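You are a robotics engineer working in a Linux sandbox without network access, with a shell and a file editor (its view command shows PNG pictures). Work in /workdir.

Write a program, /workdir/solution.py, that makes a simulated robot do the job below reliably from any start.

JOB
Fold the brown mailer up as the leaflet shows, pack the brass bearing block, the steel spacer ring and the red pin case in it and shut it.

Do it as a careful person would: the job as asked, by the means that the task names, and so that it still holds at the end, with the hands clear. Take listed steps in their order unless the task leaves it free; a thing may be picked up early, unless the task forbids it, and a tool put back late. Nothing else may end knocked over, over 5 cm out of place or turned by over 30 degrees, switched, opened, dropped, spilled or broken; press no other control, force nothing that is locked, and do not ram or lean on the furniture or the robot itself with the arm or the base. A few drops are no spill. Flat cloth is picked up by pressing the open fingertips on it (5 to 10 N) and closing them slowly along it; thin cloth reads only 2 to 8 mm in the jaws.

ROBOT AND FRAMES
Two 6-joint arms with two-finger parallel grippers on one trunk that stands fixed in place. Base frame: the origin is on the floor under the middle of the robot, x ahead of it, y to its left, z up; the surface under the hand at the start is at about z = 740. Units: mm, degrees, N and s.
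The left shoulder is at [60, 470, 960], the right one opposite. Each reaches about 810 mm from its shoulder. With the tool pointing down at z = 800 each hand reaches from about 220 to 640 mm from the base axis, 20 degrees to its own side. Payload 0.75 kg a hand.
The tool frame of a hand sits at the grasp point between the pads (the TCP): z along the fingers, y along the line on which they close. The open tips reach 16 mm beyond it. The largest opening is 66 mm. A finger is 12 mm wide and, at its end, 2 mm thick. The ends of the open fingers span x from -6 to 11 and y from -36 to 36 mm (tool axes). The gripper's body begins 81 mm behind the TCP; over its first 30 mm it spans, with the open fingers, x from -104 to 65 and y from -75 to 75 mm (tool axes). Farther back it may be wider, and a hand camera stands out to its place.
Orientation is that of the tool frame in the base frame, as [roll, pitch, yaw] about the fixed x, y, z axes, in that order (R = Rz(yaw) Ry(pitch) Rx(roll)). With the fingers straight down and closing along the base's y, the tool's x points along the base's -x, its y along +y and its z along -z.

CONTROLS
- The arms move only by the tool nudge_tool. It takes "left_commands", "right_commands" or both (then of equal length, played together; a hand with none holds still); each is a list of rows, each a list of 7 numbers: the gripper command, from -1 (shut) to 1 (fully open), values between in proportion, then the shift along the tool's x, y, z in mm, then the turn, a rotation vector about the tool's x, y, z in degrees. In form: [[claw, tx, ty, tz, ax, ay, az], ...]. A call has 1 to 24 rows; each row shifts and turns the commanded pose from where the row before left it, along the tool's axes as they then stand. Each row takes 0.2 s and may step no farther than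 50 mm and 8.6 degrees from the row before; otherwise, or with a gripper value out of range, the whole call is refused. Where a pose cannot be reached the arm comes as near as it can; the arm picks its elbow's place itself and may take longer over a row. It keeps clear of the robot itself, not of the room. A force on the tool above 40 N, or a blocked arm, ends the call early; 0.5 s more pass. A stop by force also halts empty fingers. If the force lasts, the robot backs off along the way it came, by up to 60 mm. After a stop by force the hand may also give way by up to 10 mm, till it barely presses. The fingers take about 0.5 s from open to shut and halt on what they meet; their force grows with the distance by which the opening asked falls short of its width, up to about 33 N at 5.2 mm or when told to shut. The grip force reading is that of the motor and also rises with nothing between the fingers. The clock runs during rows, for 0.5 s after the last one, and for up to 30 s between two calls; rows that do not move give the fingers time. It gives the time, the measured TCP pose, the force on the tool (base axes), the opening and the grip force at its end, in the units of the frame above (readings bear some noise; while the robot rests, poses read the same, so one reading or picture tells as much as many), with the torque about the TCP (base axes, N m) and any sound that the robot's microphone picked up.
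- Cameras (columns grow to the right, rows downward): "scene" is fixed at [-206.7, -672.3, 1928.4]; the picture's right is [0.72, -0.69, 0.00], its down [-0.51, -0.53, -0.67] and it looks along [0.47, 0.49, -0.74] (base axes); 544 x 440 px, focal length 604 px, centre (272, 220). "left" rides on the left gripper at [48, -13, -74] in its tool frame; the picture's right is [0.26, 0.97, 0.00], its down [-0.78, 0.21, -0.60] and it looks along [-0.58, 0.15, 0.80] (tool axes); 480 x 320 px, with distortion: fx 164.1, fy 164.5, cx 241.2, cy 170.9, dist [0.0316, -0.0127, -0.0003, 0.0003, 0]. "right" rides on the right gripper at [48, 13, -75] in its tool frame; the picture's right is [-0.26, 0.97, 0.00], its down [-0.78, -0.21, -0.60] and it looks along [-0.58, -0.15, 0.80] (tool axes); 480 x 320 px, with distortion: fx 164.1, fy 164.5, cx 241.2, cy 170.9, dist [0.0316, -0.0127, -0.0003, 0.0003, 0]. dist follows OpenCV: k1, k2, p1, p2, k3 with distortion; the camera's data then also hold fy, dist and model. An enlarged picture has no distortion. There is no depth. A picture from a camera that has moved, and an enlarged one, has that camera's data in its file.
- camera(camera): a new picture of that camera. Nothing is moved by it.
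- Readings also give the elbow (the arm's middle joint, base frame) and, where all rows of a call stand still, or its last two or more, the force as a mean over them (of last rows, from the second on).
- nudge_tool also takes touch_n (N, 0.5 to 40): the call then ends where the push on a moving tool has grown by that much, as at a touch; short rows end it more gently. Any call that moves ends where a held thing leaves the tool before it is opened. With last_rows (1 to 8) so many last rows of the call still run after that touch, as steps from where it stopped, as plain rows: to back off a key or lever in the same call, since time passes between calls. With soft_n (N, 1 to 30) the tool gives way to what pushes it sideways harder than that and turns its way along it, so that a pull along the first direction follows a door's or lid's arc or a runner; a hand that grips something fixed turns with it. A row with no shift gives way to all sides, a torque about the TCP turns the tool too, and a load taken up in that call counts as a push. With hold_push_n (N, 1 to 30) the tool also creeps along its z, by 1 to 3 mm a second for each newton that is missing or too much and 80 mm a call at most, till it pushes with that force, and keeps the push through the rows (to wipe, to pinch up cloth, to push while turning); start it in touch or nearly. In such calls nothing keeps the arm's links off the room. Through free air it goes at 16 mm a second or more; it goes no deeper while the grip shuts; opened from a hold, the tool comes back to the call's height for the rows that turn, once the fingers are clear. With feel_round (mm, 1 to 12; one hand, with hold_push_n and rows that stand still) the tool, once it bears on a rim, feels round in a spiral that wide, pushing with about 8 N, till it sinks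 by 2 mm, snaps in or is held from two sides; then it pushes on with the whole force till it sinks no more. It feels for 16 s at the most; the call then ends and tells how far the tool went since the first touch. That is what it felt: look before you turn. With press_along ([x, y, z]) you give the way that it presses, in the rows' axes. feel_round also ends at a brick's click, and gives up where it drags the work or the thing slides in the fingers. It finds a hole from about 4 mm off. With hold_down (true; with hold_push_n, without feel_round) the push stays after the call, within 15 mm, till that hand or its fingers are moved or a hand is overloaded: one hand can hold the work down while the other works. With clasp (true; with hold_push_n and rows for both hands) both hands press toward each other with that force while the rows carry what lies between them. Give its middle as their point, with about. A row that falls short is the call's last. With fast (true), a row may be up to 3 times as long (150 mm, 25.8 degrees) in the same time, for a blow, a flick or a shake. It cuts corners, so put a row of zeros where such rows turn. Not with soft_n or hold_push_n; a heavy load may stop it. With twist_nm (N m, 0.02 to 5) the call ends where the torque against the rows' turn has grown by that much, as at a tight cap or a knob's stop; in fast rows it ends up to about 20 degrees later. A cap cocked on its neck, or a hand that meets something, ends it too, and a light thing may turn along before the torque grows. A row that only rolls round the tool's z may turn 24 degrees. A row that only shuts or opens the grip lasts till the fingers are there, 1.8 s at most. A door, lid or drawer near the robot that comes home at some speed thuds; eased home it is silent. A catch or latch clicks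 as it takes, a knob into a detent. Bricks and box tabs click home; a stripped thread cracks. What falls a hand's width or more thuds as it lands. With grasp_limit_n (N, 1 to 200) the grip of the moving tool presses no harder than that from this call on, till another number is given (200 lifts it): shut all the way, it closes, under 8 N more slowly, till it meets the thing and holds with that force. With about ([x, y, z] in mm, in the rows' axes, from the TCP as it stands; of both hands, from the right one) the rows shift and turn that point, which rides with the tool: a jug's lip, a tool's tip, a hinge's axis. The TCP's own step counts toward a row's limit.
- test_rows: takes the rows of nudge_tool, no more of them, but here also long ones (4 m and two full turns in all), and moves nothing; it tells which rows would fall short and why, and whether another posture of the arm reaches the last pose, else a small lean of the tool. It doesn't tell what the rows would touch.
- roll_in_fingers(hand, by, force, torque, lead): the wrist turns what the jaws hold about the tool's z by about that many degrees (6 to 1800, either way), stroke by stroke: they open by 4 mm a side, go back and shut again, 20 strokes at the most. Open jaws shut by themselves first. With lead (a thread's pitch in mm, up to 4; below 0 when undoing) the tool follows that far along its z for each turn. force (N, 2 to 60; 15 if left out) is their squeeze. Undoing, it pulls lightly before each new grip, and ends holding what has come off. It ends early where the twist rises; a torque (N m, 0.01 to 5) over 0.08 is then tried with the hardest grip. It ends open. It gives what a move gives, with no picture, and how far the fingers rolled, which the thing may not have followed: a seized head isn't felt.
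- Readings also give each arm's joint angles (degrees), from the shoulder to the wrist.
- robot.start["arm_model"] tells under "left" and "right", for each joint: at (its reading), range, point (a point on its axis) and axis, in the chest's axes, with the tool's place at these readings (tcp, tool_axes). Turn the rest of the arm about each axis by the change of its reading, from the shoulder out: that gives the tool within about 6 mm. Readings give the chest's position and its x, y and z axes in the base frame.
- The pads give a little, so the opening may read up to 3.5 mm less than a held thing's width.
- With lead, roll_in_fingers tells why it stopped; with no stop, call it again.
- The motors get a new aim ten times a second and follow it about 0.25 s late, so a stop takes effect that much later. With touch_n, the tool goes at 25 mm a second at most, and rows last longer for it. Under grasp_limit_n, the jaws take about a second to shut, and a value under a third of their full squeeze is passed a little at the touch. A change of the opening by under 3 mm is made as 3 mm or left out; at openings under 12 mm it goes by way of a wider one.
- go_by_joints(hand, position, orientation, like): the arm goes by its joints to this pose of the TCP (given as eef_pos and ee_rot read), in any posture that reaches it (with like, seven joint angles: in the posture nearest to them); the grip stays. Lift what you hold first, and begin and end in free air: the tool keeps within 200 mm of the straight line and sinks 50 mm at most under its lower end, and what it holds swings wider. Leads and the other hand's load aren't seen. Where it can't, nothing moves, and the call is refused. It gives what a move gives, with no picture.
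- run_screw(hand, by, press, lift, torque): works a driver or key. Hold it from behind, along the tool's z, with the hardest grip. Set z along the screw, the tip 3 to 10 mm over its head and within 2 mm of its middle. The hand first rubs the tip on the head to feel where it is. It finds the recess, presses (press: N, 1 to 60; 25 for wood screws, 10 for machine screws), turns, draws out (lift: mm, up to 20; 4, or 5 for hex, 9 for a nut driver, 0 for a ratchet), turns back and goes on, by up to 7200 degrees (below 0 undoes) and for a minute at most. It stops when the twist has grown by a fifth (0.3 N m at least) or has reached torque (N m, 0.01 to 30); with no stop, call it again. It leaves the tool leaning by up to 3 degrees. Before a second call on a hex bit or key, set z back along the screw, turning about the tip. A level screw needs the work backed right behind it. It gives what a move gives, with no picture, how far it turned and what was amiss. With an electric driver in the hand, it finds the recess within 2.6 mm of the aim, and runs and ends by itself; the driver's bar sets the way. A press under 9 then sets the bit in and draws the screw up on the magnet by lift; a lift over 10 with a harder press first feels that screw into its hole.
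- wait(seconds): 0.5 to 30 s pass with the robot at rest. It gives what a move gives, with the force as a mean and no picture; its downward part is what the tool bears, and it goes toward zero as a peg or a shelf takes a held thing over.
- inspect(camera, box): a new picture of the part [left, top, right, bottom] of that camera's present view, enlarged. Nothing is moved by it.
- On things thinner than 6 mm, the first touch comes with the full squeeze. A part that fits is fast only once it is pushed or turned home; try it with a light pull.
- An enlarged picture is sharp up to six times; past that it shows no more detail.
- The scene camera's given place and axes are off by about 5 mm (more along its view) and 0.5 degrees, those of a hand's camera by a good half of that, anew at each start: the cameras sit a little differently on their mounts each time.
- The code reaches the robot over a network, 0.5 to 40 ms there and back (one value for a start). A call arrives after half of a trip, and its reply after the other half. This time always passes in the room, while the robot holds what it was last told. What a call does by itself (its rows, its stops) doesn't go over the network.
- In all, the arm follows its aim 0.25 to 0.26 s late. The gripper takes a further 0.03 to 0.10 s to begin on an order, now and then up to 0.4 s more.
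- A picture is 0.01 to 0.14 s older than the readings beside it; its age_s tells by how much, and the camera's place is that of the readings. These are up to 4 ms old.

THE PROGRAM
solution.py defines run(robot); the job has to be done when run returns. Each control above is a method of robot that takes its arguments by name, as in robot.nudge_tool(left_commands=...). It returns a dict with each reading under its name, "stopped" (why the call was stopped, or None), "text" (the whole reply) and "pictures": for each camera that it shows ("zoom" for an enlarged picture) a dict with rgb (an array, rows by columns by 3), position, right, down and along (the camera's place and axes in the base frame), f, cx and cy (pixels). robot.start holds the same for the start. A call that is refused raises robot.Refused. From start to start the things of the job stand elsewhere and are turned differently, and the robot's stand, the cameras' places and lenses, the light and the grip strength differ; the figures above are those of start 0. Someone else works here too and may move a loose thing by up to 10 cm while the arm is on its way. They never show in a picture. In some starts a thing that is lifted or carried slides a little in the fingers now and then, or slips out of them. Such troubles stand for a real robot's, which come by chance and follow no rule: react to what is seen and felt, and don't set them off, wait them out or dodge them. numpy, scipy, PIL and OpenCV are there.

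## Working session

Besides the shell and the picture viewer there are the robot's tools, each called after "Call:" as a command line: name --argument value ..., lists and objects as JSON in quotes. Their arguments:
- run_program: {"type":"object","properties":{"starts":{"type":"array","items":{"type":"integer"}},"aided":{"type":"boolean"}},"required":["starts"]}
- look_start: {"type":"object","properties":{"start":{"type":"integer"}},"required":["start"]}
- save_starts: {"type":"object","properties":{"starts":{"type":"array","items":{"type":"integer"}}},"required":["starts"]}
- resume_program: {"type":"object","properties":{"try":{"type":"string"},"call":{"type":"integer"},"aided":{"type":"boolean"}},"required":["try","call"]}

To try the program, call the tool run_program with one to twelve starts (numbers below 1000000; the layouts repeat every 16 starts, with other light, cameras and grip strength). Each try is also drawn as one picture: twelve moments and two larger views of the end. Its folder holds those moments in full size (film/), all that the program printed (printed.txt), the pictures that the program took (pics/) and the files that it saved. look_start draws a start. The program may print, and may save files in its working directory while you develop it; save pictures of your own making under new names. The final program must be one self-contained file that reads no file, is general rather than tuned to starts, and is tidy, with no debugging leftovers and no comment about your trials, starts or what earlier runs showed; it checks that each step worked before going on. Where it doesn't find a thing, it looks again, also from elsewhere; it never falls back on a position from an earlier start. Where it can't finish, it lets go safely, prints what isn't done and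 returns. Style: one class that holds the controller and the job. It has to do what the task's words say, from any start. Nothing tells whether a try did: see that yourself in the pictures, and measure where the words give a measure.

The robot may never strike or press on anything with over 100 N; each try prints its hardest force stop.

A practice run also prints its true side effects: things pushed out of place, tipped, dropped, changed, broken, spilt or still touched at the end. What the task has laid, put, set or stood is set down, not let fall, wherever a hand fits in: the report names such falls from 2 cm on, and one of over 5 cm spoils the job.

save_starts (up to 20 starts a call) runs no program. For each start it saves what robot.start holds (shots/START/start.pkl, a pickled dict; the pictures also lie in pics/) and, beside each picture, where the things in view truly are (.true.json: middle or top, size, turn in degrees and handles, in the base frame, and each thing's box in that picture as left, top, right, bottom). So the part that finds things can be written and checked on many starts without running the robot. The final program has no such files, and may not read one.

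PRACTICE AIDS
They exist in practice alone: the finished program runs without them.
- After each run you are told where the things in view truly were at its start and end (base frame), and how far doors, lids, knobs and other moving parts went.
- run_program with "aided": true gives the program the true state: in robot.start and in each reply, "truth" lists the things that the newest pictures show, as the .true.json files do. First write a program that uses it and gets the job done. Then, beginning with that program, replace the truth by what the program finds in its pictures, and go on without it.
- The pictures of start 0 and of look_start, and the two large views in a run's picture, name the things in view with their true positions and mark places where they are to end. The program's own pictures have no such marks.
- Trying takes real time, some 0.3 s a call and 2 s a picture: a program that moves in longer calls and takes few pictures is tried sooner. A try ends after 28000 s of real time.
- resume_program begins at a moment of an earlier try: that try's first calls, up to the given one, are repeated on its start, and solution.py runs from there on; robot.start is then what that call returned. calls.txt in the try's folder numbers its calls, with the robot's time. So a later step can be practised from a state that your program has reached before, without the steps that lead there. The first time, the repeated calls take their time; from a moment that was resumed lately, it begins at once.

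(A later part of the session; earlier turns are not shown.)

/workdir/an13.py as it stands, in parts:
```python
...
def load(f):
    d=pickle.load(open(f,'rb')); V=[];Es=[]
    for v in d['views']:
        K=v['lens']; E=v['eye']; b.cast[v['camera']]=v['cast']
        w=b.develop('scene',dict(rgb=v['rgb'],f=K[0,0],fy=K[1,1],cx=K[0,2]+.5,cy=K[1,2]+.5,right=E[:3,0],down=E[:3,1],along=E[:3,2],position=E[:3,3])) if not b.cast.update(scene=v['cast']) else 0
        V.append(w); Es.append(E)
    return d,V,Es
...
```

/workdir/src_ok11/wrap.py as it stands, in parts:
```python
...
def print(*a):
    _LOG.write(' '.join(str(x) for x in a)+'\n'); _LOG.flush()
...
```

```bash
cd /workdir && cat contents.py && python3 contents.py 078 -4; for d in runs/078_start*; do echo "== $d"; cat $d/printed.txt; done
```

```text
import sys,glob,re
from PIL import Image,ImageDraw
run=sys.argv[1]; k=int(sys.argv[2]) if len(sys.argv)>2 else -4
ds=sorted(glob.glob(f'runs/{run}_*'),key=lambda d:int(d.split('start')[1]))
S=Image.new('RGB',(4*320,((len(ds)+3)//4)*260))
for i,d in enumerate(ds):
    z=sorted(glob.glob(d+'/pics/*_zoom.png'))[k]
    im=Image.open(z).convert('RGB'); w,h=im.size
    im=im.crop((int(w*.22),int(h*.3),int(w*.72),int(h*.8))).resize((320,260),Image.LANCZOS).point(lambda v:min(255,int(255*(v/255)**.6)))
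    ImageDraw.Draw(im).text((4,4),d[5:],fill='yellow'); S.paste(im,((i%4)*320,(i//4)*260))
S.save('pics/a.png')
== runs/078_start236
The mailer is folded, packed and shut.
== runs/078_start237
The mailer is folded, packed and shut.
== runs/078_start238
The mailer is folded, packed and shut.
== runs/078_start239
The mailer is folded, packed and shut.
== runs/078_start240
The mailer is folded, packed and shut.
== runs/078_start241
The mailer is folded, packed and shut.
== runs/078_start242
The mailer is folded, packed and shut.
== runs/078_start243
The mailer is folded, packed and shut.
== runs/078_start244
The mailer is folded, packed and shut.
== runs/078_start245
Could not set the brass bearing block aside: a move was stopped: stopped in row 4 (right hand): the held thing left the tool; the commanded pose is now the measured one
The mailer is folded, packed and shut.
== runs/078_start246
Could not pack the red pin case: a move was stopped: stopped in row 8 (left hand): the held thing left the tool; the commanded pose is now the measured one
The mailer is folded, packed and shut.
== runs/078_start247
The mailer is folded, packed and shut.
```

```bash
cd /workdir && sed -n 900,1250p solution.py
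```

```text
        self.grip = dict.fromkeys(HANDS, 0)
        self.travel(poses(148.5, 139, 60))
        self.move(poses(148.5, 139, 9))
        self.settle(*HANDS, within=1.5)
        self.move(poses(147, 133, -2.5), mm=4)
        table = np.array([self.too_high(hand) for hand in HANDS]) - 2.5
        self.move(poses(147, 133, table))
        self.adrift.update(HANDS)
        self.move(poses(143, 118, table), mm=4, hold_push_n=1.5)
        start = np.array([self.shape[name] for name in PLACE])
        shift = (x, y, yaw) - start
        shift += np.clip(shift, (0, -9, -1.5), (0, 9, 1.5))  # for the play in the notches
        for share in (1 / 3, 2 / 3, 1):
            self.shape.update(zip(PLACE, (start + share * shift).tolist()))
            self.move(poses(143, 118, table), mm=6, degrees=2, hold_push_n=1.5)
        self.move({hand: [poses(145, 127, 6)[hand], poses(146, 132, 70)[hand]] for hand in HANDS})

    # ------------------------------------------------------------------- job

    def on_lid(self, hand, angle, y=80, wing=0):
        """The pose in which a hand pinches the lid across its wing, with the back wall at an angle."""
        return self.pose(hand, (214, y, CARD / 2), 80, 0, -90, self.box @ folded(hand + " wing", angle, 0, wing))

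    def pinch_lid(self, hand):
        back, wing = self.shape["back"], max(0, self.shape[hand + " wing"] - 12)
        self.reach({hand: self.on_lid(hand, back, 200, wing)}, 50)
        self.move({hand: [self.on_lid(hand, back, 110, wing), self.on_lid(hand, back)]}, mm=24)
        self.pinch(hand, 15)
        self.shape[hand + " wing"] = min(9, self.shape[hand + " wing"])

    def lift_back(self):
        """Get a finger under the left wing, lift lid and back wall with the wing in the jaws, and grip the lid."""
        def under(y, z, elevation, angle=0, opening=66):
            pose = self.lower_tip("left", (218, y, z), 90, elevation, -90, opening=opening)
            return self.box @ folded("back", angle) @ np.linalg.inv(self.box) @ pose

        if self.shape["left wing"] < 7:
            self.hold("right", 215, 5, 60, force=12, above=70)
            self.glance("left")
            self.pry("left", np.array([218, 97.3, 0]), 90, 63.7, 33, 7.5, 90)
            self.let_go(*HANDS, height=40)
        self.hold("right", -10, 87, 44, force=9, above=30)
        self.travel({"left": under(185, 90, 50)}, {"left": 66})
        self.move({"left": under(185, 40, 38)})
        self.glance("left", **{"left wing": 8})
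        self.require("left wing", 5)
        self.move({"left": [under(172, 6, 38), under(155, 4.5, 38), under(124, 4.5, 38)]}, mm=8)
        lift = ((120, -1, 34, 8, 42), (105, -1, 25, 16, 24), (90, -1, 15, 28, 17), (78, -1, 8, 40, 16))
        self.move({"left": [under(*step) for step in lift]}, {"left": [step[-1] for step in lift]}, mm=12)
        self.move({"left": [self.on_lid("left", angle) for angle in (65, 85, 103)]})
        self.pinch("left", 15)
        self.shape["left wing"] = 9
        self.move({"left": [self.on_lid("left", angle) for angle in (90, 76)]})
        self.withdraw("right", 130)

    def raise_back(self):
        """Stand the back wall up, draw the mailer out by it, and bend it right over, so that it stays up."""
        if self.shape["back"] < 35:
            self.lift_back()
        else:
            self.pinch_lid("left")
        self.shape.update(x=462, y=15, yaw=6)
        self.move({"left": self.on_lid("left", 76)}, mm=16)
        self.move({"left": [self.on_lid("left", angle) for angle in (85, 100, 115, 130, 147)]})
        self.call("wait", seconds=7)
        self.move({"left": [self.on_lid("left", angle) for angle in (130, 115, 100, 82)]})
        self.release("left", 50, self.on_lid("left", 82, 200))
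        self.shape.update(back=80, y=10, yaw=3)
        self.look(back=8, lid=5)
        self.require("back", 66)

    def raise_front(self):
        """Tip the floor up by the lid to get a finger under the front wall; bend that right over, so it stays up."""
        def at(x, z, elevation):
            return self.lower_tip("left", (x, 22, z), 180, elevation, -90, opening=opening)

        def on_arc(angle, radius, elevation):
            x, _, z = carry(folded("front", angle), (-66.5 - radius, 0, -2))
            return at(x, z, elevation)

        def sweep(*angles):
            self.move({"left": [on_arc(angle, 54, min(62, 44 + angle / 7)) for angle in angles]}, mm=9,
                      pushes={"left": [angle / 50 * way(0, 90 - angle) for angle in angles]})

        def tipped(angle):
            return self.box @ folded("back", -angle) @ np.linalg.inv(self.box) @ level

        flat = self.shape["front"] < 20
        opening = 66 if flat else 0
        self.pinch_lid("right")
        self.shape.update(x=458, y=-15, yaw=-11)
        self.move({"right": self.on_lid("right", self.shape["back"])}, mm=12, degrees=3)
        self.reach({"left": at(-152, 60, 60)}, opening)
        self.glance("left")
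        level = self.aim["right"]
        if flat:
            self.move({"right": [tipped(angle) for angle in (8, 16, 23)]}, mm=12)
            self.move({"left": [at(-150, 5, 58), at(-126, 4.5, 54)]}, mm=12)
            self.move({"right": [tipped(angle) for angle in (16, 8, 5)]}, mm=12)
        self.release("right", 50, self.aim["right"] @ frame(origin=-120 * Z))
        if flat:
            self.hold("right", -25, 77, 44, force=6)
            self.glance("left", front=8)
            self.require("front", 4.5)
            self.move({"left": [on_arc(angle, 56, 50) for angle in (8, 22, 42, 22)]}, mm=9)
            self.let_go("right", height=30)
        self.hold("right", 28, 91, 44, force=9)
        self.glance("left", front=8)
        sweep(*[angle for angle in (25, 50, 80, 110, 132) if angle > self.shape["front"] - 25])
        self.shape["front"] = 122
        self.glance("left")
        sweep(140, 152)
        self.call("wait", seconds=16)
        self.move({"left": [on_arc(120, 54, 60), on_arc(90, 54, 55), on_arc(62, 58, 55), on_arc(55, 130, 70)]}, mm=16)
        self.withdraw("right", 130)
        self.shape["front"] = 80
        self.look(front=8, back=4)
        self.require("front", 66)

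    def on_front(self, hand, angle, radius=54):
        """The pose in which a hand pinches the front wall from above, with the wall at an angle."""
        return self.pose(hand, (-66.5 - radius, 52, CARD / 2), 152, 0, 90, self.box @ folded("front", angle))

    def clamp_front(self, hand, angle=85, **place):
        """Pinch the front wall, draw the mailer to a place, and bear down on it to steady it for the other hand."""
        self.reach({hand: self.on_front(hand, self.shape["front"], 150)}, 40)
        self.move({hand: self.on_front(hand, self.shape["front"])}, mm=20)
        self.pinch(hand, 20)
        self.shape.update(place)
        self.move({hand: self.on_front(hand, angle)}, mm=12, degrees=3)
        self.move({hand: self.aim[hand]}, pushes={hand: -9 * Z})
        self.shape["front"] = angle

    def clamp_lid(self, hand):
        """Pinch the lid and bear down on it, to steady the mailer and its back wall."""
        self.pinch_lid(hand)
        angles = np.linspace(self.shape["back"], 93, 4)
        self.move({hand: [self.on_lid(hand, angle) for angle in angles]},
                  pushes={hand: [-6 * way(0, angle) for angle in angles]}, mm=10)

    def release(self, hand, opening, *path):
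        """Open a hand while it eases off, and take it away."""
        shares = [0.8, 0.6, 0.3, 0] + [0] * len(path)
        self.move({hand: [self.aim[hand]] * 4 + list(path)}, {hand: opening},
                  pushes={hand: np.outer(shares, self.push[hand] @ self.box[:3, :3])})

    def unclamp_lid(self, hand):
        self.release(hand, 50, self.on_lid(hand, 87, 200))

    def unclamp(self, hand):
        self.release(hand, 32, self.shifted(hand, (-12, 0, 90)))

    def fold_ear(self, hand, end):
        """Bend an ear right round into the box and keep it there, so that it stays nearly square."""
        e = {"front": -1, "back": 1}[end]

        def on_arc(angle, radius=44, rise=0):
            bent = folded(f"left {end} ear", self.shape[end] + 3, angle)
            point = carry(bent, (79 * e, 104.8 + radius, -5)) + rise * Z
            share = np.clip(angle / 143, 0, 1)
            return self.pose(hand, point, 90 - e * (18 - 30 * share), 44, 35 * share - 132)

        self.reach({hand: on_arc(-10, 120, 60)}, 0)
        self.move({hand: [on_arc(-15, 85), on_arc(-22, 48)]})
        self.shape[f"{hand} {end} ear"] = 78
        self.move({hand: [on_arc(angle) for angle in (10, 40, 70, 100, 125, 141 - 5 * e)]}, mm=12)
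        self.call("wait", seconds=6)
        self.move({hand: [on_arc(120), on_arc(85), on_arc(55, 60), on_arc(25, 110, 50)]})

    def fold_ears(self, hand):
        """Fold both ears on a hand's side in, with the other hand steadying the mailer."""
        ears = {f"{hand} {end} ear": 10 for end in ("front", "back")}
        self.clamp_front(OTHER[hand], x=450, y=0, yaw=0)
        self.glance(hand, front=4)
        for end in ("front", "back"):
            if self.shape[f"{hand} {end} ear"] < 65:
                self.fold_ear(hand, end)
        self.unclamp(OTHER[hand])
        self.look(front=5, back=5, **ears)
        for ear in ears:
            self.require(ear, 65)

    def side_pose(self, hand, y, z, elevation, finger, x=-10):
        """A pose at a side wall, leaning away from the lid. Its point lies finger mm outward of the jaws' middle."""
        lean = turn(Y, -np.interp(z, (27, 48), (20.5, 27)) * min(1, elevation / 90), np.array([x, 0, z]))
        pose = self.pose(hand, (x, y, z), 90, elevation, 90, self.box @ lean)
        inward = self.box[:3, :3] @ way(270, 90 - elevation, SIDE[hand])
        return pose @ frame(origin=finger * np.sign(pose[:3, 1] @ inward) * Y)

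    def raise_side(self, hand):
        """While the other hand tips the mailer up, get a finger under a side flap and stand it against the ears."""
        def on_arc(angle, radius):
            return self.side_pose(hand, *carry(folded("left outer", angle), (0, 108.3 + radius, -1))[1:], 38, 34)

        other = OTHER[hand]
        level = self.aim[other]
        self.reach({hand: self.side_pose(hand, 285, 30, 38, 34)}, 66)
        self.glance(hand)
        self.move({other: self.box @ turn(Y, 9, 68 * X) @ np.linalg.inv(self.box) @ level}, mm=12, degrees=3)
        self.move({hand: [self.side_pose(hand, y, z, 38, 34) for y, z in ((272, 5), (244, 4.5))]}, mm=10)
        self.move({other: [level, level]}, pushes={other: [0 * Z, -9 * Z]}, mm=12, degrees=3)
        self.move({hand: self.side_pose(hand, 226, 4.5, 38, 34)}, mm=10)
        self.shape[hand + " outer"] = 48
        self.move({hand: [on_arc(angle, 118) for angle in (20, 40, 60, 80, 100)]}, mm=16)
        self.call("wait", seconds=3)
        self.move({hand: [on_arc(75, 118), on_arc(50, 120), on_arc(30, 130), on_arc(25, 195)]})
        self.glance(hand, **{hand + " outer": 10, hand + " top": 8})
        self.require(hand + " outer", 30)

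    def bend_side(self, hand):
        """Push the side flap up again and bend its inner wall level across the ears."""
        def on_inner(outer, fold, radius, elevation, off=2):
            point = carry(folded("left inner", outer, min(fold, 90), max(fold - 90, 0)), (0, 188.1 + radius, -off))
            return self.side_pose(hand, *point[1:], elevation, -34)

        outer, fold = self.shape[hand + " outer"], self.shape[hand + " top"] + self.shape[hand + " inner"]
        self.shape.update({hand + " outer": 90, hand + " top": 42, hand + " inner": 38})
        if fold < 65:
            self.move({hand: [on_inner(outer, fold, 110, 50, 25), on_inner(outer, fold, 35, 50, 22)]}, {hand: 66})
            self.move({hand: [on_inner((outer + 92) / 2, fold, 30, 52), on_inner(92, fold + 10, 26, 60),
                              on_inner(92, 50, 23, 72), on_inner(92, 80, 22, 84)]}, mm=14)
        else:  # creased that far, the inner wall gives no leverage: the outer finger has to stand the flap up
            path = ((150, 40, 38, 66), (125, 52, 42, 66), (112, 58, 48, 62), (112, 59, 62, 50), (113, 60, 74, 40))
            self.move({hand: self.side_pose(hand, 215, 35, 38, 33)}, {hand: 66})
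            self.move({hand: [self.side_pose(hand, y, z, elevation, opening / 2) for y, z, elevation, opening in path]},
                      {hand: [step[3] for step in path]}, mm=14)
        self.shape.update({hand + " front ear": 90, hand + " back ear": 90})

    def close_side(self, hand):
        """Roll the inner wall down with one finger while the other backs the outer wall, and work its tabs home.

        With the double wall squeezed, tilting the hand inward draws the inner wall down.
        """
        roll = ((83, 70, 84, 50), (84, 60, 84, 42), (85, 48, 86, 35), (87, 36, 93, 31), (93, 27, 101, 27))
        roll = [step for step in roll if step[3] < self.grip[hand]]
        self.move({hand: [self.side_pose(hand, y, z, elevation, -opening / 2) for y, z, elevation, opening in roll]},
                  {hand: [step[3] for step in roll]}, mm=5, grasp_limit_n=200)
        self.move({hand: self.side_pose(hand, 108, 27, 102, 0)}, {hand: 0}, mm=2, rest=4)
        for _ in range(4):
            if self.clicks:
                break
            self.move({hand: self.side_pose(hand, 104, 27, 86, 0)}, degrees=3)
            self.move({hand: [self.side_pose(hand, 107, 27, 99, 0), self.side_pose(hand, 113, 27, 108, 0)]},
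                      pushes={hand: -5 * Z}, degrees=2)
        if not self.clicks:
            raise Trouble(f"the {hand} tabs did not click home")
        self.move({}, {hand: 45}, rest=1)
        self.move({hand: [self.side_pose(hand, 105, 40, 92, 0), self.side_pose(hand, 105, 110, 88, 0)]})
        self.shape.update({f"{hand} {name}": 90 for name in ("outer", "top", "inner", "front ear", "back ear")})
        self.shape.update(front=88, back=90)

    def clamp_side(self, hand):
        """Pinch a finished side wall and bear down on it."""
        self.reach({hand: self.side_pose(hand, 105, 110, 88, 0)}, 45)
        self.move({hand: self.side_pose(hand, 105, 40, 90, 0)})
        self.pinch(hand)
        self.move({hand: self.where(hand)}, pushes={hand: -10 * Z})

    def is_latched(self, hand):
        return self.shape[hand + " top"] == self.shape[hand + " inner"] == 90

    def fold_side(self, hand):
        """Make a double side wall, with the other hand steadying the mailer."""
        other = OTHER[hand]
        first = not self.is_latched(other)
        if self.is_latched(hand):
            return
        self.clamp_front(other, 92, x=450, y=0, yaw=0)
        self.clicks = 0
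        if self.shape[hand + " outer"] < 30:
            self.raise_side(hand)
        else:
            self.reach({hand: self.side_pose(hand, 240, 90, 45, 33)}, 66)
            self.glance(hand)
        self.bend_side(hand)
        self.unclamp(other)
        self.retire(other)
        if first:
            self.glance(other, back=5, front=4)
            self.clamp_lid(other)
        else:
            self.glance(other)
            self.clamp_side(other)
        self.close_side(hand)
        self.retire(hand)
        if first:
            self.unclamp_lid(other)
        else:
            self.move({other: self.aim[other]})
            self.release(other, 40, self.shifted(other, 80 * Z))
        self.look(front=4, back=4, **{hand + " outer": 4})
        if self.shape[hand + " outer"] < 82:
            self.shape.update({hand + " top": 50, hand + " inner": 55})
            raise Trouble(f"the {hand} side wall has sprung open")

    def seat_sides(self):
        """Press both side walls down with the backs of the fingers, so that their tabs go all the way in."""
        def poses(y, z):
            return {hand: self.pose(hand, (-10, y, z), 90, 35, 90) for hand in HANDS}

        self.reach(poses(88, 105), 0)
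        self.move(poses(88, 76), mm=8)
        self.bear_down(11, *HANDS)
        self.move({hand: [poses(88, 77)[hand], poses(98, 115)[hand]] for hand in HANDS})
        self.look(front=3, back=3, lid=4)

    def draw(self, hand, y):
        """Draw the folded mailer sideways by its front wall."""
        self.clamp_front(hand, 90, x=450, y=y, yaw=0)
        self.unclamp(hand)
        self.look()

    def put_straight(self):
        """Draw the folded mailer back to its place, if it has strayed."""
        if max(abs(self.shape["x"] - 455) / 25, abs(self.shape["y"]) / 40, abs(self.shape["yaw"]) / 12) > 1:
            self.draw("left" if self.shape["y"] > 0 else "right", 0)

    # --------------------------------------------------------------- packing

    def on_item(self, place, lean, tilt=0, height=0):
        """The pose that grips an item at a place; the wrist leans back along the item and tilts to its side."""
        x, y, yaw = place
        return (frame(rotation(yaw * Z), (x, y, TABLE + 5 + height)) @ turn(X, tilt) @ turn(Y, -lean)
                @ frame(np.diag([1.0, -1, -1])))

    def reaches(self, hand, *poses):
        """Whether the arm reaches poses with some room left in its joints."""
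        try:
            found = np.array([self.posture(hand, pose) for pose in poses])
        except Trouble:
            return False
        low, high = self.arm[hand]["range"].T
        room = np.minimum(found - low, high - found).min()
        return room > 5 and found[:, 4].min() > 15 and np.ptp(found, axis=0).max() < 60

    def choose_grip(self, hand, name):
        """The reachable way of gripping an item that is nearest to the one for packing: its turn, lean and tilt."""
        def awkwardness(grip):
            spin, lean, tilt = grip
            return abs(lean - LEAN) / 2 + abs(lean) / 3 + 5 * abs(tilt) - cos(yaw + spin + 50 * SIDE[hand])

        x, y, yaw = self.items[name]
        turns = range(0, 360, 20) if name == RING else (0, 180)
        ways = [(spin, lean, tilt) for spin in turns for lean in (LEAN, 0, -16, 30, -30, 37, -37)
                for tilt in ((0,) if name == RING else (0, 10, -10, 20, -20))]
        for spin, lean, tilt in sorted(ways, key=awkwardness):
            if self.reaches(hand, *(self.on_item((x, y, yaw + spin), lean, tilt, height) for height in (0, HOVER))):
                return spin, lean, tilt
        raise Trouble(f"the {name} is out of reach")
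```

```bash
cd /workdir && sed -n 1250,1580p solution.py
```

```text
    def find(self, name, hand=None):
        """Look for an item with a hand that is near it, then from more and more other places."""
        for rise in (0, 80) if hand else ():
            self.let_go(hand, height=rise)
            if self.spot(name, self.view(hand)):
                return
        self.retire(*HANDS)
        if not (self.spot(name, *self.table_views()) or self.spot(name, *self.overlook())
                or self.roam(lambda view: self.spot(name, view))):
            raise Trouble(f"the {name} is not to be seen")

    def nearest_hand(self, name):
        return "left" if self.items[name][1] > self.shape["y"] else "right"

    def pick(self, hand, name):
        """Take an item up, looking at it on the way down; gives the grip's lean and tilt."""
        def seen(plan):
            """The item's place, turned as the plan, if it still lies near that."""
            self.find(name, hand)
            x, y, yaw = self.items[name]
            place = np.array([x, y, plan[2] + (name != RING) * ((yaw - plan[2] + 90) % 180 - 90)])
            if np.abs(place - plan).max() < 22 and self.aim[hand][2, 3] < TABLE + HOVER + 20:
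                return place

        for _ in range(6):
            spin, lean, tilt = self.choose_grip(hand, name)
            place = self.items[name] + (0, 0, spin)
            self.travel({hand: self.on_item(place, lean, tilt, HOVER + 50)}, {hand: 66})
            for height in (HOVER, 24):
                self.move({hand: self.on_item(place, lean, tilt, height)})
                place = seen(place)
                if place is None:
                    break
            else:
                self.move({hand: self.on_item(place, lean, tilt, 22)})
                self.settle(hand, within=1.5)
                self.move({hand: self.on_item(place, lean, tilt, 0.6 * abs(tilt))}, mm=12)
                if self.too_high(hand) < 7:
                    self.move({}, {hand: 0}, rest=3, grasp_limit_n=200)
                    if self.holds(hand, name):
                        self.load = name
                        self.move({hand: self.on_item(place, lean, tilt, 22)}, mm=16)
                        return lean, tilt
                    self.move({}, {hand: 66}, rest=1)
                self.let_go(hand, height=HOVER)
                self.find(name, hand)
            if self.aim[hand][2, 3] < TABLE + HOVER + 40:
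                self.let_go(hand, height=50)
        raise Trouble(f"the {name} could not be picked up")

    def holds(self, hand, name):
        """Whether the jaws have shut on an item, and on nothing besides."""
        return 11 < self.now[hand + "_grip_width"] < ITEMS[name][1] + 5

    def put(self, hand, place, lean, tilt, floor, opening, above):
        """Set the carried item down and leave it."""
        self.move({hand: self.on_item(place, lean, tilt, floor + 12)}, mm=24)
        self.move({hand: self.on_item(place, lean, tilt, floor - 1 + 0.3 * abs(tilt))}, mm=6)
        self.items[self.load], self.load = np.array(place, float), None
        self.move({}, {hand: opening}, rest=1)
        self.move({hand: self.on_item(place, lean, tilt, above)})

    def park(self, hand, lean, tilt):
        """Set the carried item down at the table's side, turned so that it can be packed from there."""
        def wrist_roll(place):
            return abs(self.posture(hand, self.on_item(place, lean, tilt, 22))[5] - self.goal[hand][5])

        name = self.load
        others = [self.items[other][:2] for other in ITEMS if other != name]
        spots = [np.array([x, SIDE[hand] * 435]) for x in (470, 380, 550, 320)]
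        spot = max(spots, key=lambda spot: min(120, *(np.linalg.norm(spot - other) for other in others)))
        place = min(([*spot, flip - 40 * SIDE[hand]] for flip in (0, 180)), key=wrist_roll)
        self.travel({hand: self.on_item(place, lean, tilt, 32)})
        self.put(hand, place, lean, tilt, 0, 66, HOVER)
        self.find(name, hand)
        self.let_go(hand, height=50)

    def set_aside(self, name):
        """See to it that an item lies clear of the room which the folding needs."""
        if name not in self.items:
            self.find(name)
        hand = self.nearest_hand(name)
        if abs(self.items[name][1]) < 395:
            self.park(hand, *self.pick(hand, name))
            self.travel({hand: self.standby(hand)})
        if abs(self.items[name][1]) < 395:
            raise Trouble(f"the {name} is still in the way")

    def is_packed(self, name):
        return (np.abs(carry(np.linalg.inv(self.box), (*self.items[name][:2], 0))[:2]) < (62, 97)).all()

    def pack(self, name, x, y):
        """Put an item on the mailer's floor."""
        def over(x, y, height):
            return self.on_item([*carry(self.box, (x, y, 0))[:2], self.shape["yaw"]], LEAN, 0, height)

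        if name not in self.items:
            self.find(name)
        if self.is_packed(name):
            return
        hand = self.nearest_hand(name)
        s = SIDE[hand]
        room = s * self.items[name][1] - 240
        if room < 0:  # the item lies too near the mailer for the hand
            self.draw(OTHER[hand], s * max(room, -120))
            self.set_aside(name)
        self.put_straight()
        grip = self.pick(hand, name)
        if grip != (LEAN, 0):
            self.park(hand, *grip)
            self.pick(hand, name)
        self.move({hand: self.shifted(hand, s * Y * max(0, 340 - s * (self.aim[hand][1, 3] - self.shape["y"])))})
        self.travel({hand: over(x - 10, 330 * s, 30)})
        self.move({hand: [over(x - 14, 250 * s, 40), over(x - 14, 180 * s, 96), over(x - 14, y, 96), over(x, y, 96)]})
        self.settle(hand, within=2)
        self.put(hand, [*carry(self.box, (x, y, 0))[:2], self.shape["yaw"]], LEAN, 0, CARD, ITEMS[name][1] + 9, 100)
        self.move({}, {hand: 66}, rest=1)
        seen = self.spot(name, self.view(hand))
        self.move({hand: [over(x - 14, y, 110), over(x - 14, 300 * s, 110)]}, mm=42)
        self.retire(hand)
        if not seen:
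            self.find(name)
        if not self.is_packed(name):
            raise Trouble(f"the {name} is not in the mailer")

    # -------------------------------------------------------------------- lid

    def on_tuck(self, hand, angle, y=72):
        """The pose in which a hand pinches the tuck from the side, with the tuck at an angle."""
        bent = folded("tuck", self.shape["back"], self.shape["lid"], angle)
        return self.pose(hand, (308, y, CARD / 2), 90, 0, -90, self.box @ bent)

    def bend_tuck(self, hand):
        """Crease the tuck, no farther than square: what is left of its spring will keep the lid shut."""
        self.put_straight()
        start = self.shape["tuck"]
        self.reach({hand: self.on_tuck(hand, start, 180)}, 40)
        self.move({hand: self.on_tuck(hand, start)}, mm=24)
        self.pinch(hand)
        self.shape["tuck"] = 50
        self.move({hand: [self.on_tuck(hand, angle) for angle in np.linspace(start, 108, 6)]}, rest=5)
        self.move({hand: [self.on_tuck(hand, angle) for angle in (90, 70, 52)]})
        self.move({}, {hand: 40}, rest=1)
        self.move({hand: self.on_tuck(hand, 52, 180)})
        self.look(lid=5, tuck=10)
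        self.require("tuck", 30)

    def bend_wing(self, hand):
        """Crease a wing: pinch it from above and turn the hand about the crease."""
        def pinch(angle, back=0):
            bent = folded(hand + " wing", self.shape["back"], self.shape["lid"], angle)
            return self.pose(hand, (226, 144, CARD / 2), 35, 0, 90, self.box @ bent) @ frame(origin=-back * Z)

        self.put_straight()
        start = self.shape[hand + " wing"]
        self.reach({hand: pinch(start, 55)}, 36)
        self.move({hand: pinch(start)}, mm=20)
        self.pinch(hand)
        self.shape[hand + " wing"] = 55
        self.move({hand: [pinch(angle) for angle in np.linspace(start, 110, 8)]}, degrees=5, rest=10)
        self.move({hand: [pinch(angle) for angle in (95, 75, 56)]}, degrees=5)
        self.move({}, {hand: 30}, rest=1)
        self.move({hand: pinch(56, 60)})
        self.look(lid=4, **{hand + " wing": 10})
        self.require(hand + " wing", 35)

    def enter_wings(self):
        """Push the wings past square with one finger of each hand; lower the lid with the other till they are in."""
        def pose(hand, lid, x, y, z, tilt, opening):
            rear = self.pose(hand, (x, y, z), 80, -tilt, -90, self.box @ folded("lid", self.shape["back"], lid))
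            return rear @ frame(origin=opening / 2 * np.sign(rear[:3, 1] @ self.box[:3, :3] @ (-1, 0, -1)) * Y)

        def follow(*steps):
            self.move({hand: [pose(hand, *step) for step in steps] for hand in HANDS},
                      dict.fromkeys(HANDS, [step[-1] for step in steps]), mm=11)

        lid = self.shape["lid"]
        self.reach({hand: pose(hand, lid, 232, 194, -37, 0, 60) for hand in HANDS}, 60)
        follow((lid, 232, 147, -39, 0, 60), (lid, 232, 124, -25, 0, 60), (lid, 232, 99, -15, 0, 58),
               (lid, 232, 78, -2, 0, 43))
        follow(*[(angle, 232, 78, 0, 0, 42) for angle in np.linspace(lid, 48, 5)[1:]])
        follow((51, 238, 78, 0, 20, 42), (55, 244, 80, 0, 38, 42), (63, 244, 80, 0, 38, 42), (71, 244, 80, 0, 38, 42))
        self.call("wait", seconds=4)
        follow((55, 244, 80, 0, 38, 42), (40, 244, 84, 0, 38, 42), (35, 244, 150, -40, 38, 42))
        self.shape.update({"lid": 38, "left wing": 88, "right wing": 88})
        self.look(lid=16, tuck=8, **{hand + " wing": 6 for hand in HANDS})
        self.require("lid", 30)
        for hand in HANDS:
            self.require(hand + " wing", 78)

    def lift_lid(self):
        """Raise the lid by a finger under the tuck, till the tuck has room to swing in over the front wall."""
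        def under(lid, shift):
            edge = carry(folded("tuck", 90, lid, self.shape["tuck"]), (336, 0, CARD))
            return self.lower_tip("left", edge + shift, 180, 42, -90)

        lid = self.shape["lid"]
        self.reach({"left": under(lid, (-45, 0, 25))}, 66)
        self.move({"left": [under(lid, (-14, 0, -14)), under(lid, (14, 0, -14))]}, mm=12)
        self.move({"left": [under(angle, (14, 0, -12)) for angle in np.linspace(lid, 38, 5)]}, mm=10)
        self.call("wait", seconds=4)
        self.move({"left": [under(44, (5, 0, -18)), under(44, (-45, 0, -5))]}, mm=16)
        self.shape["lid"] = 42
        self.look(lid=10, tuck=8)
        if self.shape["lid"] > 56:
            raise Trouble("the lid does not stay up")

    def shut_lid(self):
        """While one hand bears on a side wall, steer the tuck behind the front wall and press the lid home.

        The steering hand works close to the other one, or the mailer would swivel about that.
        """
        def fingers(point, finger, elevation, opening):
            pose = self.pose("left", point, 180, elevation, -90)
            lean = np.clip((20 - carry(pose, -216 * Z)[1]) / 3.7, 12, 35)  # keeps the wrist within the arm's reach
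            return pose @ turn(Y, -lean) @ frame(origin=(-5, finger * opening / 2 * np.sign(pose[2, 1]), 0))

        def on_tuck(lid, tuck, radius, elevation, opening):
            return fingers(carry(folded("tuck", 90, lid, tuck), (268.8 + radius, STEER, -1)), 1, elevation, opening)

        def on_top(lid, elevation=64, opening=66, off=1):
            return fingers(carry(folded("lid", 90, lid), (240, STEER, -off)), -1, elevation, opening)

        def steer(pose, *steps, mm=7, push=0):
            self.move({"left": [pose(*step) for step in steps]}, {"left": [step[-1] for step in steps]},
                      {"left": push * X}, mm=mm)
            if self.too_high("left") > 16:
                raise Trouble("the tuck has landed on the front wall")

        outside = self.shape["tuck"] < 75
        if self.shape["lid"] < 28:
            self.enter_wings()
        elif outside and self.shape["lid"] > 52:
            self.lift_lid()
        lid = self.shape["lid"] + self.shape["back"] - 90
        if outside:
            self.reach({"left": frame(origin=20 * Z) @ on_tuck(lid, 25, 51, 62, 66)}, 66)
            self.hold("right", -66, 101, 30, force=6, above=20, height=75, azimuth=85)
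            steer(on_tuck, (lid, 30, 51, 64, 66), (lid, 62, 52, 68, 66), ((lid + 44) / 2, 78, 52, 70, 66),
                  (44, 95, 52, 68, 66), (44, 114, 52, 64, 60))
            self.glance("right")
            steer(on_tuck, (45, 117, 52, 64, 60), (53, 118, 47, 57, 52), (60, 118, 43, 50, 48),
                  (68, 113, 36, 46, 46), push=2.5)
            steer(on_top, (73, 56, 46), (77, 66, 54), mm=3)
            self.withdraw("right", 60)
        else:
            self.reach({"left": on_top(min(lid, 83), off=50)}, 66)
        steer(on_top, (83, 66, 62), (90, 64, 66), mm=5)
        for force in (6, 9):
            self.move({"left": on_top(91)}, pushes={"left": -force * Z})
            if self.too_high("left") < -1:
                break
        if self.too_high("left") > 1.5:
            raise Trouble("the lid does not go home")
        self.call("wait", seconds=10)
        self.move({"left": [on_top(90), on_top(90, off=70)]})
        self.shape.update(lid=88, tuck=92)
        self.look(lid=30, tuck=10)
        self.require("lid", 83)

    # -------------------------------------------------------------- whole job

    def centre_blank(self):
        """Bring the flat blank to where both hands can work on it."""
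        for _ in range(4):
            self.look()
            if max(abs(self.shape["x"] - 285), abs(self.shape["y"]) / 2, 2 * abs(self.shape["yaw"])) < 9:
                return
            self.slide(285, 0, 0)
        raise Trouble("the blank does not slide into place")

    def back_off(self):
        """Set down what is carried, let go of the mailer and take the hands away."""
        for hand in HANDS:
            if self.load and self.holds(hand, self.load) and self.grip[hand] == 0:
                with contextlib.suppress(Trouble):
                    self.move({hand: self.shifted(hand, (TABLE + 5 - self.aim[hand][2, 3]) * Z)}, touch_n=20)
        self.items.pop(self.load, None)
        self.load = None
        for hand in HANDS:
            width = self.now[hand + "_grip_width"]
            if width > 1.5 and self.grip[hand] == 0:
                self.release(hand, min(66, width + 25))
            if np.linalg.norm((self.aim[hand] - self.standby(hand))[:3, 3]) > 60:
                self.withdraw(hand, 90)
        self.retire(*HANDS)

    def work(self):
        """Go through the steps; after a trouble, back off, look at everything again and repeat the step."""
        steps = self.steps()
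        for number, (what, step, *arguments) in enumerate(steps):
            for attempt in range(ATTEMPTS):
                try:
                    if attempt:
                        self.back_off()
                        if number:
                            self.look(**self.free_hinges())
                    step(*arguments)
                    break
                except (Trouble, self.robot.Refused) as trouble:
                    print(f"Could not {what}: {trouble}")
            else:
                print("Not done:", ", ".join(what for what, *_ in steps[number:]))
                try:
                    self.back_off()
                except (Trouble, self.robot.Refused) as trouble:
                    print(f"Could not take the hands away: {trouble}")
                return
        print("The mailer is folded, packed and shut.")

    def steps(self):
        """The job's steps in their order: what each does, its method and that method's arguments."""
        return ([("find the things", self.survey)]
                + [(f"set the {name} aside", self.set_aside, name) for name in ITEMS]
                + [("centre the blank", self.centre_blank), ("raise the back wall", self.raise_back),
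                   ("raise the front wall", self.raise_front)]
                + [(f"fold the {hand} ears in", self.fold_ears, hand) for hand in HANDS[::-1]]
                + [(f"fold the {hand} side wall", self.fold_side, hand) for hand in HANDS]
                + [("seat the side walls", self.seat_sides)]
                + [(f"pack the {name}", self.pack, name, *place) for name, place in PLACES.items()]
                + [("bend the tuck", self.bend_tuck, "left")]
                + [(f"bend the {hand} wing", self.bend_wing, hand) for hand in HANDS]
                + [("put the wings in", self.enter_wings), ("shut the lid", self.shut_lid)])


def run(robot):
    Packer(robot).work()
```

View /workdir/pics/a.png

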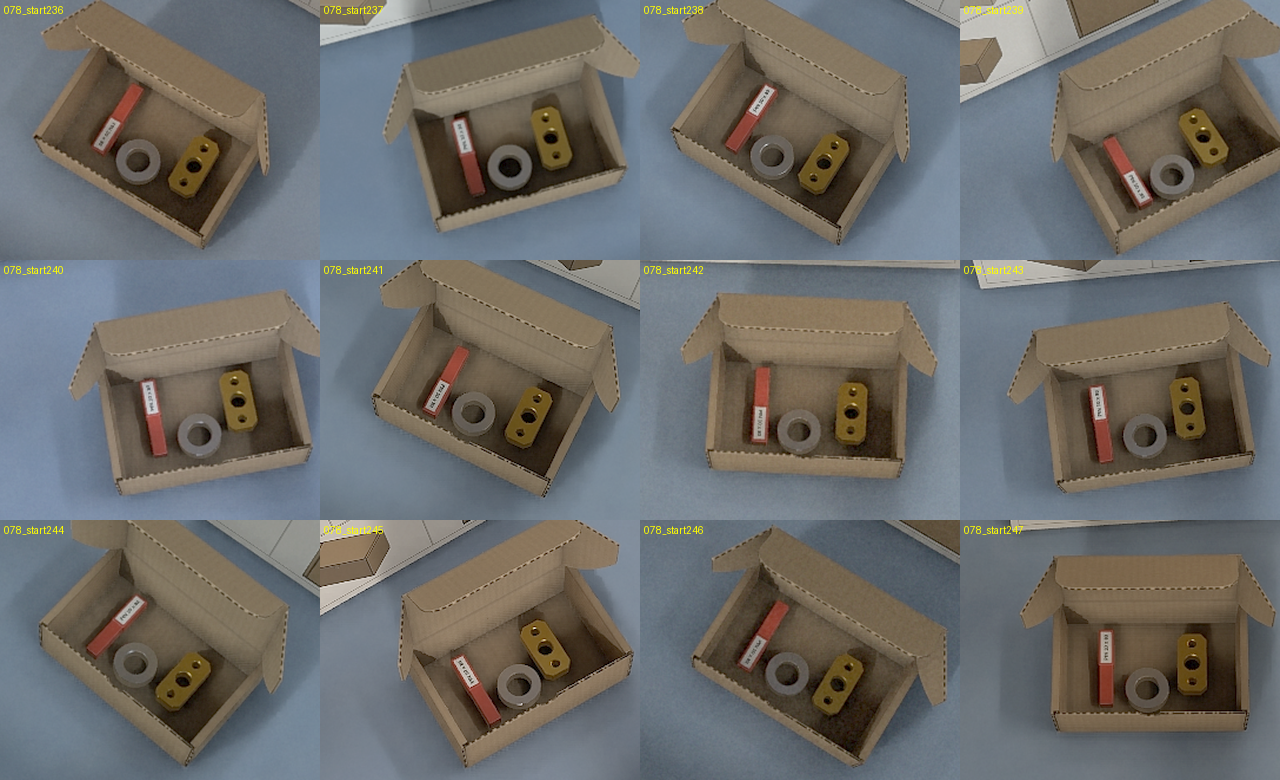

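View /workdir/runs/078_start246/film.png

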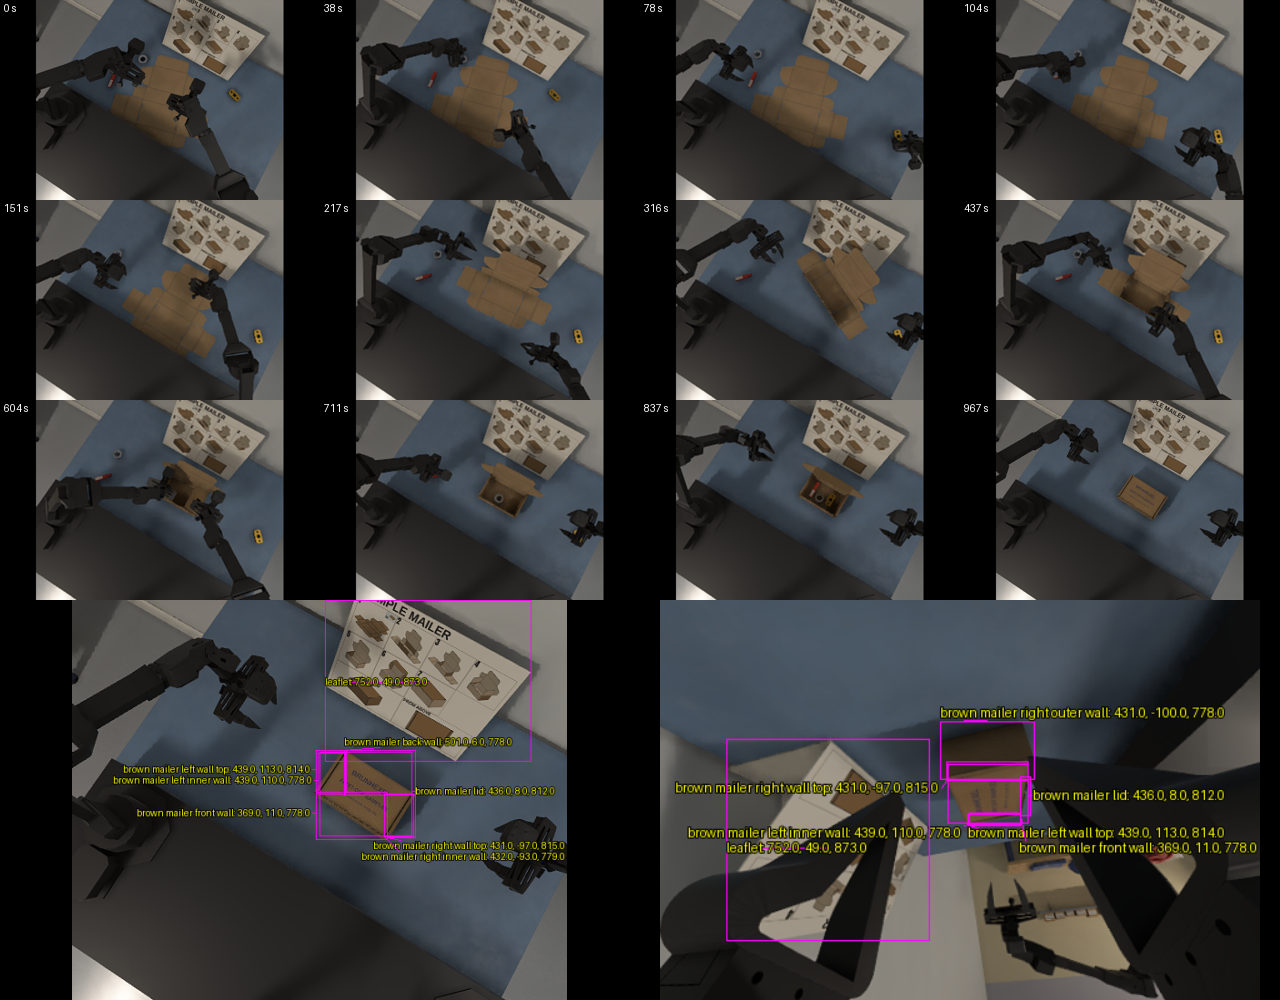

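```bash
cd /workdir && ls; ls runs/078_start247 runs/078_start247/film; ls runs/078_start247/pics | head -30; ls shots | tr '\n' ' '; ls pics | tr '\n' ' '
```

```text
an1.py
an10.py
an11.py
an12.py
an13.py
an14.py
an2.pkl
an2.py
an3.py
an4.py
an5.py
an6.py
an7.py
an8.py
an9.py
build.py
clr.py
cmd92.py
contents.py
dev
ed.py
fallback1.py
fallback2.py
fallback3.py
final.py
geo.py
ik.py
kin.py
last.sh
lf.py
pics
rect.py
rs.py
rs2.py
runs
sheet.py
shots
sim.py
sm.sh
solution.py
src
src_ok1
src_ok10
src_ok10b
src_ok11
src_ok2
src_ok3
src_ok4
src_ok5
src_ok6
src_ok7
src_ok8
src_ok9
st
start0
t.py
t1.py
t2.py
t_cal.py
runs/078_start247:
calls.txt
film
film.png
pics
printed.txt
solution.py

runs/078_start247/film:
00_0s.png
01_37s.png
02_72s.png
03_106s.png
04_154s.png
05_215s.png
06_307s.png
07_429s.png
08_594s.png
09_695s.png
10_814s.png
11_921s.png
000_left.json
000_left.png
000_right.json
000_right.png
000_scene.json
000_scene.png
003_zoom.json
003_zoom.png
004_zoom.json
004_zoom.png
005_left.json
005_left.png
006_right.json
006_right.png
007_scene.json
007_scene.png
008_zoom.json
008_zoom.png
010_left.json
010_left.png
011_right.json
011_right.png
014_left.json
014_left.png
015_right.json
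015_right.png
017_left.json
017_left.png
018_right.json
018_right.png
0 1 10 11 12 13 14 15 2 3 4 5 6 7 8 9 a.png b.png f.png sheet0.png sheet1.png z.png 
```

Call:
save_starts --starts '[236,237,238,239,240,241,242,243,244,245,246,247]'

```text
shots/236: start.pkl, pics/000_scene.true.json, pics/000_right.true.json, pics/000_left.true.json
shots/237: start.pkl, pics/000_scene.true.json, pics/000_right.true.json, pics/000_left.true.json
shots/238: start.pkl, pics/000_scene.true.json, pics/000_right.true.json, pics/000_left.true.json
shots/239: start.pkl, pics/000_scene.true.json, pics/000_right.true.json, pics/000_left.true.json
shots/240: start.pkl, pics/000_scene.true.json, pics/000_right.true.json, pics/000_left.true.json
shots/241: start.pkl, pics/000_scene.true.json, pics/000_right.true.json, pics/000_left.true.json
shots/242: start.pkl, pics/000_scene.true.json, pics/000_right.true.json, pics/000_left.true.json
shots/243: start.pkl, pics/000_scene.true.json, pics/000_right.true.json, pics/000_left.true.json
shots/244: start.pkl, pics/000_scene.true.json, pics/000_right.true.json, pics/000_left.true.json
shots/245: start.pkl, pics/000_scene.true.json, pics/000_right.true.json, pics/000_left.true.json
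shots/246: start.pkl, pics/000_scene.true.json, pics/000_right.true.json, pics/000_left.true.json
shots/247: start.pkl, pics/000_scene.true.json, pics/000_right.true.json, pics/000_left.true.json
```

```bash
cd /workdir && cat lf.py; python3 - <<'E'
import json,glob
end={236:(800,-67,-91),237:(751,43,-91),238:(794,-58,-89),239:(749,61,-91),240:(804,73,-90),241:(752,-103,-90),242:(752,22,-91),243:(744,-24,-92),244:(749,-31,-91),245:(754,-4,-90),246:(752,49,-91),247:(745,-38,-88)}
for s in end:
    got=None
    for f in glob.glob(f'shots/{s}/pics/*.true.json'):
        d=json.load(open(f))
        L=d if isinstance(d,list) else d.get('things',d)
        for t in L:
            if 'leaflet' in str(t.get('name')): got=t
    print(s,{k:got[k] for k in got if k in('middle','turn','size','turned')} if got else None,end[s])
E
python3 - <<'E'
from PIL import Image
import glob
d='/workdir/runs/078_start247'
im=Image.open(d+'/pics/003_zoom.png'); print(im.size)
im2=Image.open(d+'/film/11_921s.png'); print(im2.size)
E
```

```text
"""dev: when does the leaflet move? lf.py run_dir"""
import cv2,glob,numpy as np,json,sys
for d in sys.argv[1:]:
    fs=sorted(glob.glob(d+'/pics/*_scene.png')+glob.glob(d+'/pics/*_zoom.png'))
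    c0=json.load(open(sorted(glob.glob(d+'/pics/*_scene.json'))[0]))
    def rect(f):
        import os
        j=f[:-3]+'json'; c=json.load(open(j)) if os.path.exists(j) else c0
        X0=float(os.environ.get('X0',645))
        v,u=np.mgrid[130:255:1.,-200:200:1.]; P=np.dstack([X0+v*.73,u,740+v])-c['position']
        z=P@c['along']; m=np.dstack([c['cx']+c['f']*(P@c['right'])/z,c['cy']+c['f']*(P@c['down'])/z]).astype(np.float32)
        return cv2.remap(cv2.imread(f,0),m,None,cv2.INTER_LINEAR).astype(np.float32)
    fs=[f for f in fs if 'scene' in f]
    ref=rect(fs[1])[15:-15,60:-60]; out=[]; last=None
    for f in fs:
        r=cv2.matchTemplate(rect(f),ref,cv2.TM_CCOEFF_NORMED); _,s,_,p=cv2.minMaxLoc(r)
        if s>.6 and p!=last: out.append(f'{f.split("/")[-1][:3]}:{p[0]-60},{p[1]-15}'); last=p
        if s>.6: n=f.split("/")[-1][:3]; out.append(n) if len(out) and ':' in out[-1] else out.__setitem__(-1,n)
    print(d,*out)
236 None (800, -67, -91)
237 None (751, 43, -91)
238 None (794, -58, -89)
239 None (749, 61, -91)
240 None (804, 73, -90)
241 None (752, -103, -90)
242 None (752, 22, -91)
243 None (744, -24, -92)
244 None (749, -31, -91)
245 None (754, -4, -90)
246 None (752, 49, -91)
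247 None (745, -38, -88)
(544, 440)
(640, 400)
```

```bash
cd /workdir && python3 -c "
import json
d=json.load(open('shots/247/pics/000_scene.true.json')); print(json.dumps(d)[:1500])
"; grep -l leaflet shots/*/pics/*.true.json | head -20
python3 - <<'E'
import cv2,glob,numpy as np
ims=[]
for s in (247,243,242,237):
    fs=sorted(glob.glob(f'/workdir/runs/078_start{s}/film/*.png'))
    a,b=cv2.imread(fs[0]),cv2.imread(fs[-1])
    print(a.shape)
    ims.append(np.hstack([a,b]))
cv2.imwrite('/workdir/pics/b.png',np.vstack(ims[:2]))
E
```

```text
{"time_s": 0.0, "things": [{"name": "brown mailer", "centre": [273.0, -67.0, 741.0], "size": [216.0, 133.0, 3.0], "yaw": -94.0, "tilt": 0, "foot_top_z": [740.0, 743.0], "box": [250, 233, 341, 291]}, {"name": "brass bearing block", "centre": [398.0, -409.0, 748.0], "size": [70.0, 34.0, 16.0], "yaw": -21.0, "tilt": 0, "foot_top_z": [740.0, 756.0], "box": [423, 193, 444, 222]}, {"name": "brown mailer inside", "top": [277.0, -67.0, 743.0], "size": [172.0, 106.0], "yaw": -94.0}, {"name": "steel spacer ring", "centre": [375.0, 348.0, 748.0], "size": [50.0, 50.0, 16.0], "yaw": 83.0, "tilt": 0, "foot_top_z": [740.0, 756.0], "box": [115, 215, 137, 235]}, {"name": "red pin case", "centre": [524.0, 370.0, 749.0], "size": [92.0, 18.0, 18.0], "yaw": -155.0, "tilt": 0, "foot_top_z": [740.0, 758.0], "box": [109, 150, 121, 167]}, {"name": "brown mailer left inner wall", "centre": [287.0, 157.0, 741.0], "handles": [[289.0, 185.0, 741.0]], "moves": "turns", "axis": [1.0, -0.07, 0.0], "pivot": [285.0, 121.0, 741.0], "now": 0.0, "shut_open": [90.0, 0.0], "box": [186, 233, 220, 285]}, {"name": "brown mailer left wall top", "centre": [285.0, 118.0, 741.0], "moves": "turns", "axis": [1.0, -0.07, 0.0], "pivot": [284.0, 114.0, 741.0], "now": 0.0, "shut_open":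 [90.0, 0.0], "box": [217, 233, 223, 285]}, {"name": "brown mailer left back ear", "centre": [383.0, 61.0, 741.0], "handles": [[380.0, 86.0, 741.0]], "moves": "turns", "axis": [1.0, -0.07, 0.0], "pivot": [383.0, 31.0, 741.0], "now": 0.0, "shut_op
(400, 640, 3)
(400, 640, 3)
(400, 640, 3)
(400, 640, 3)
```

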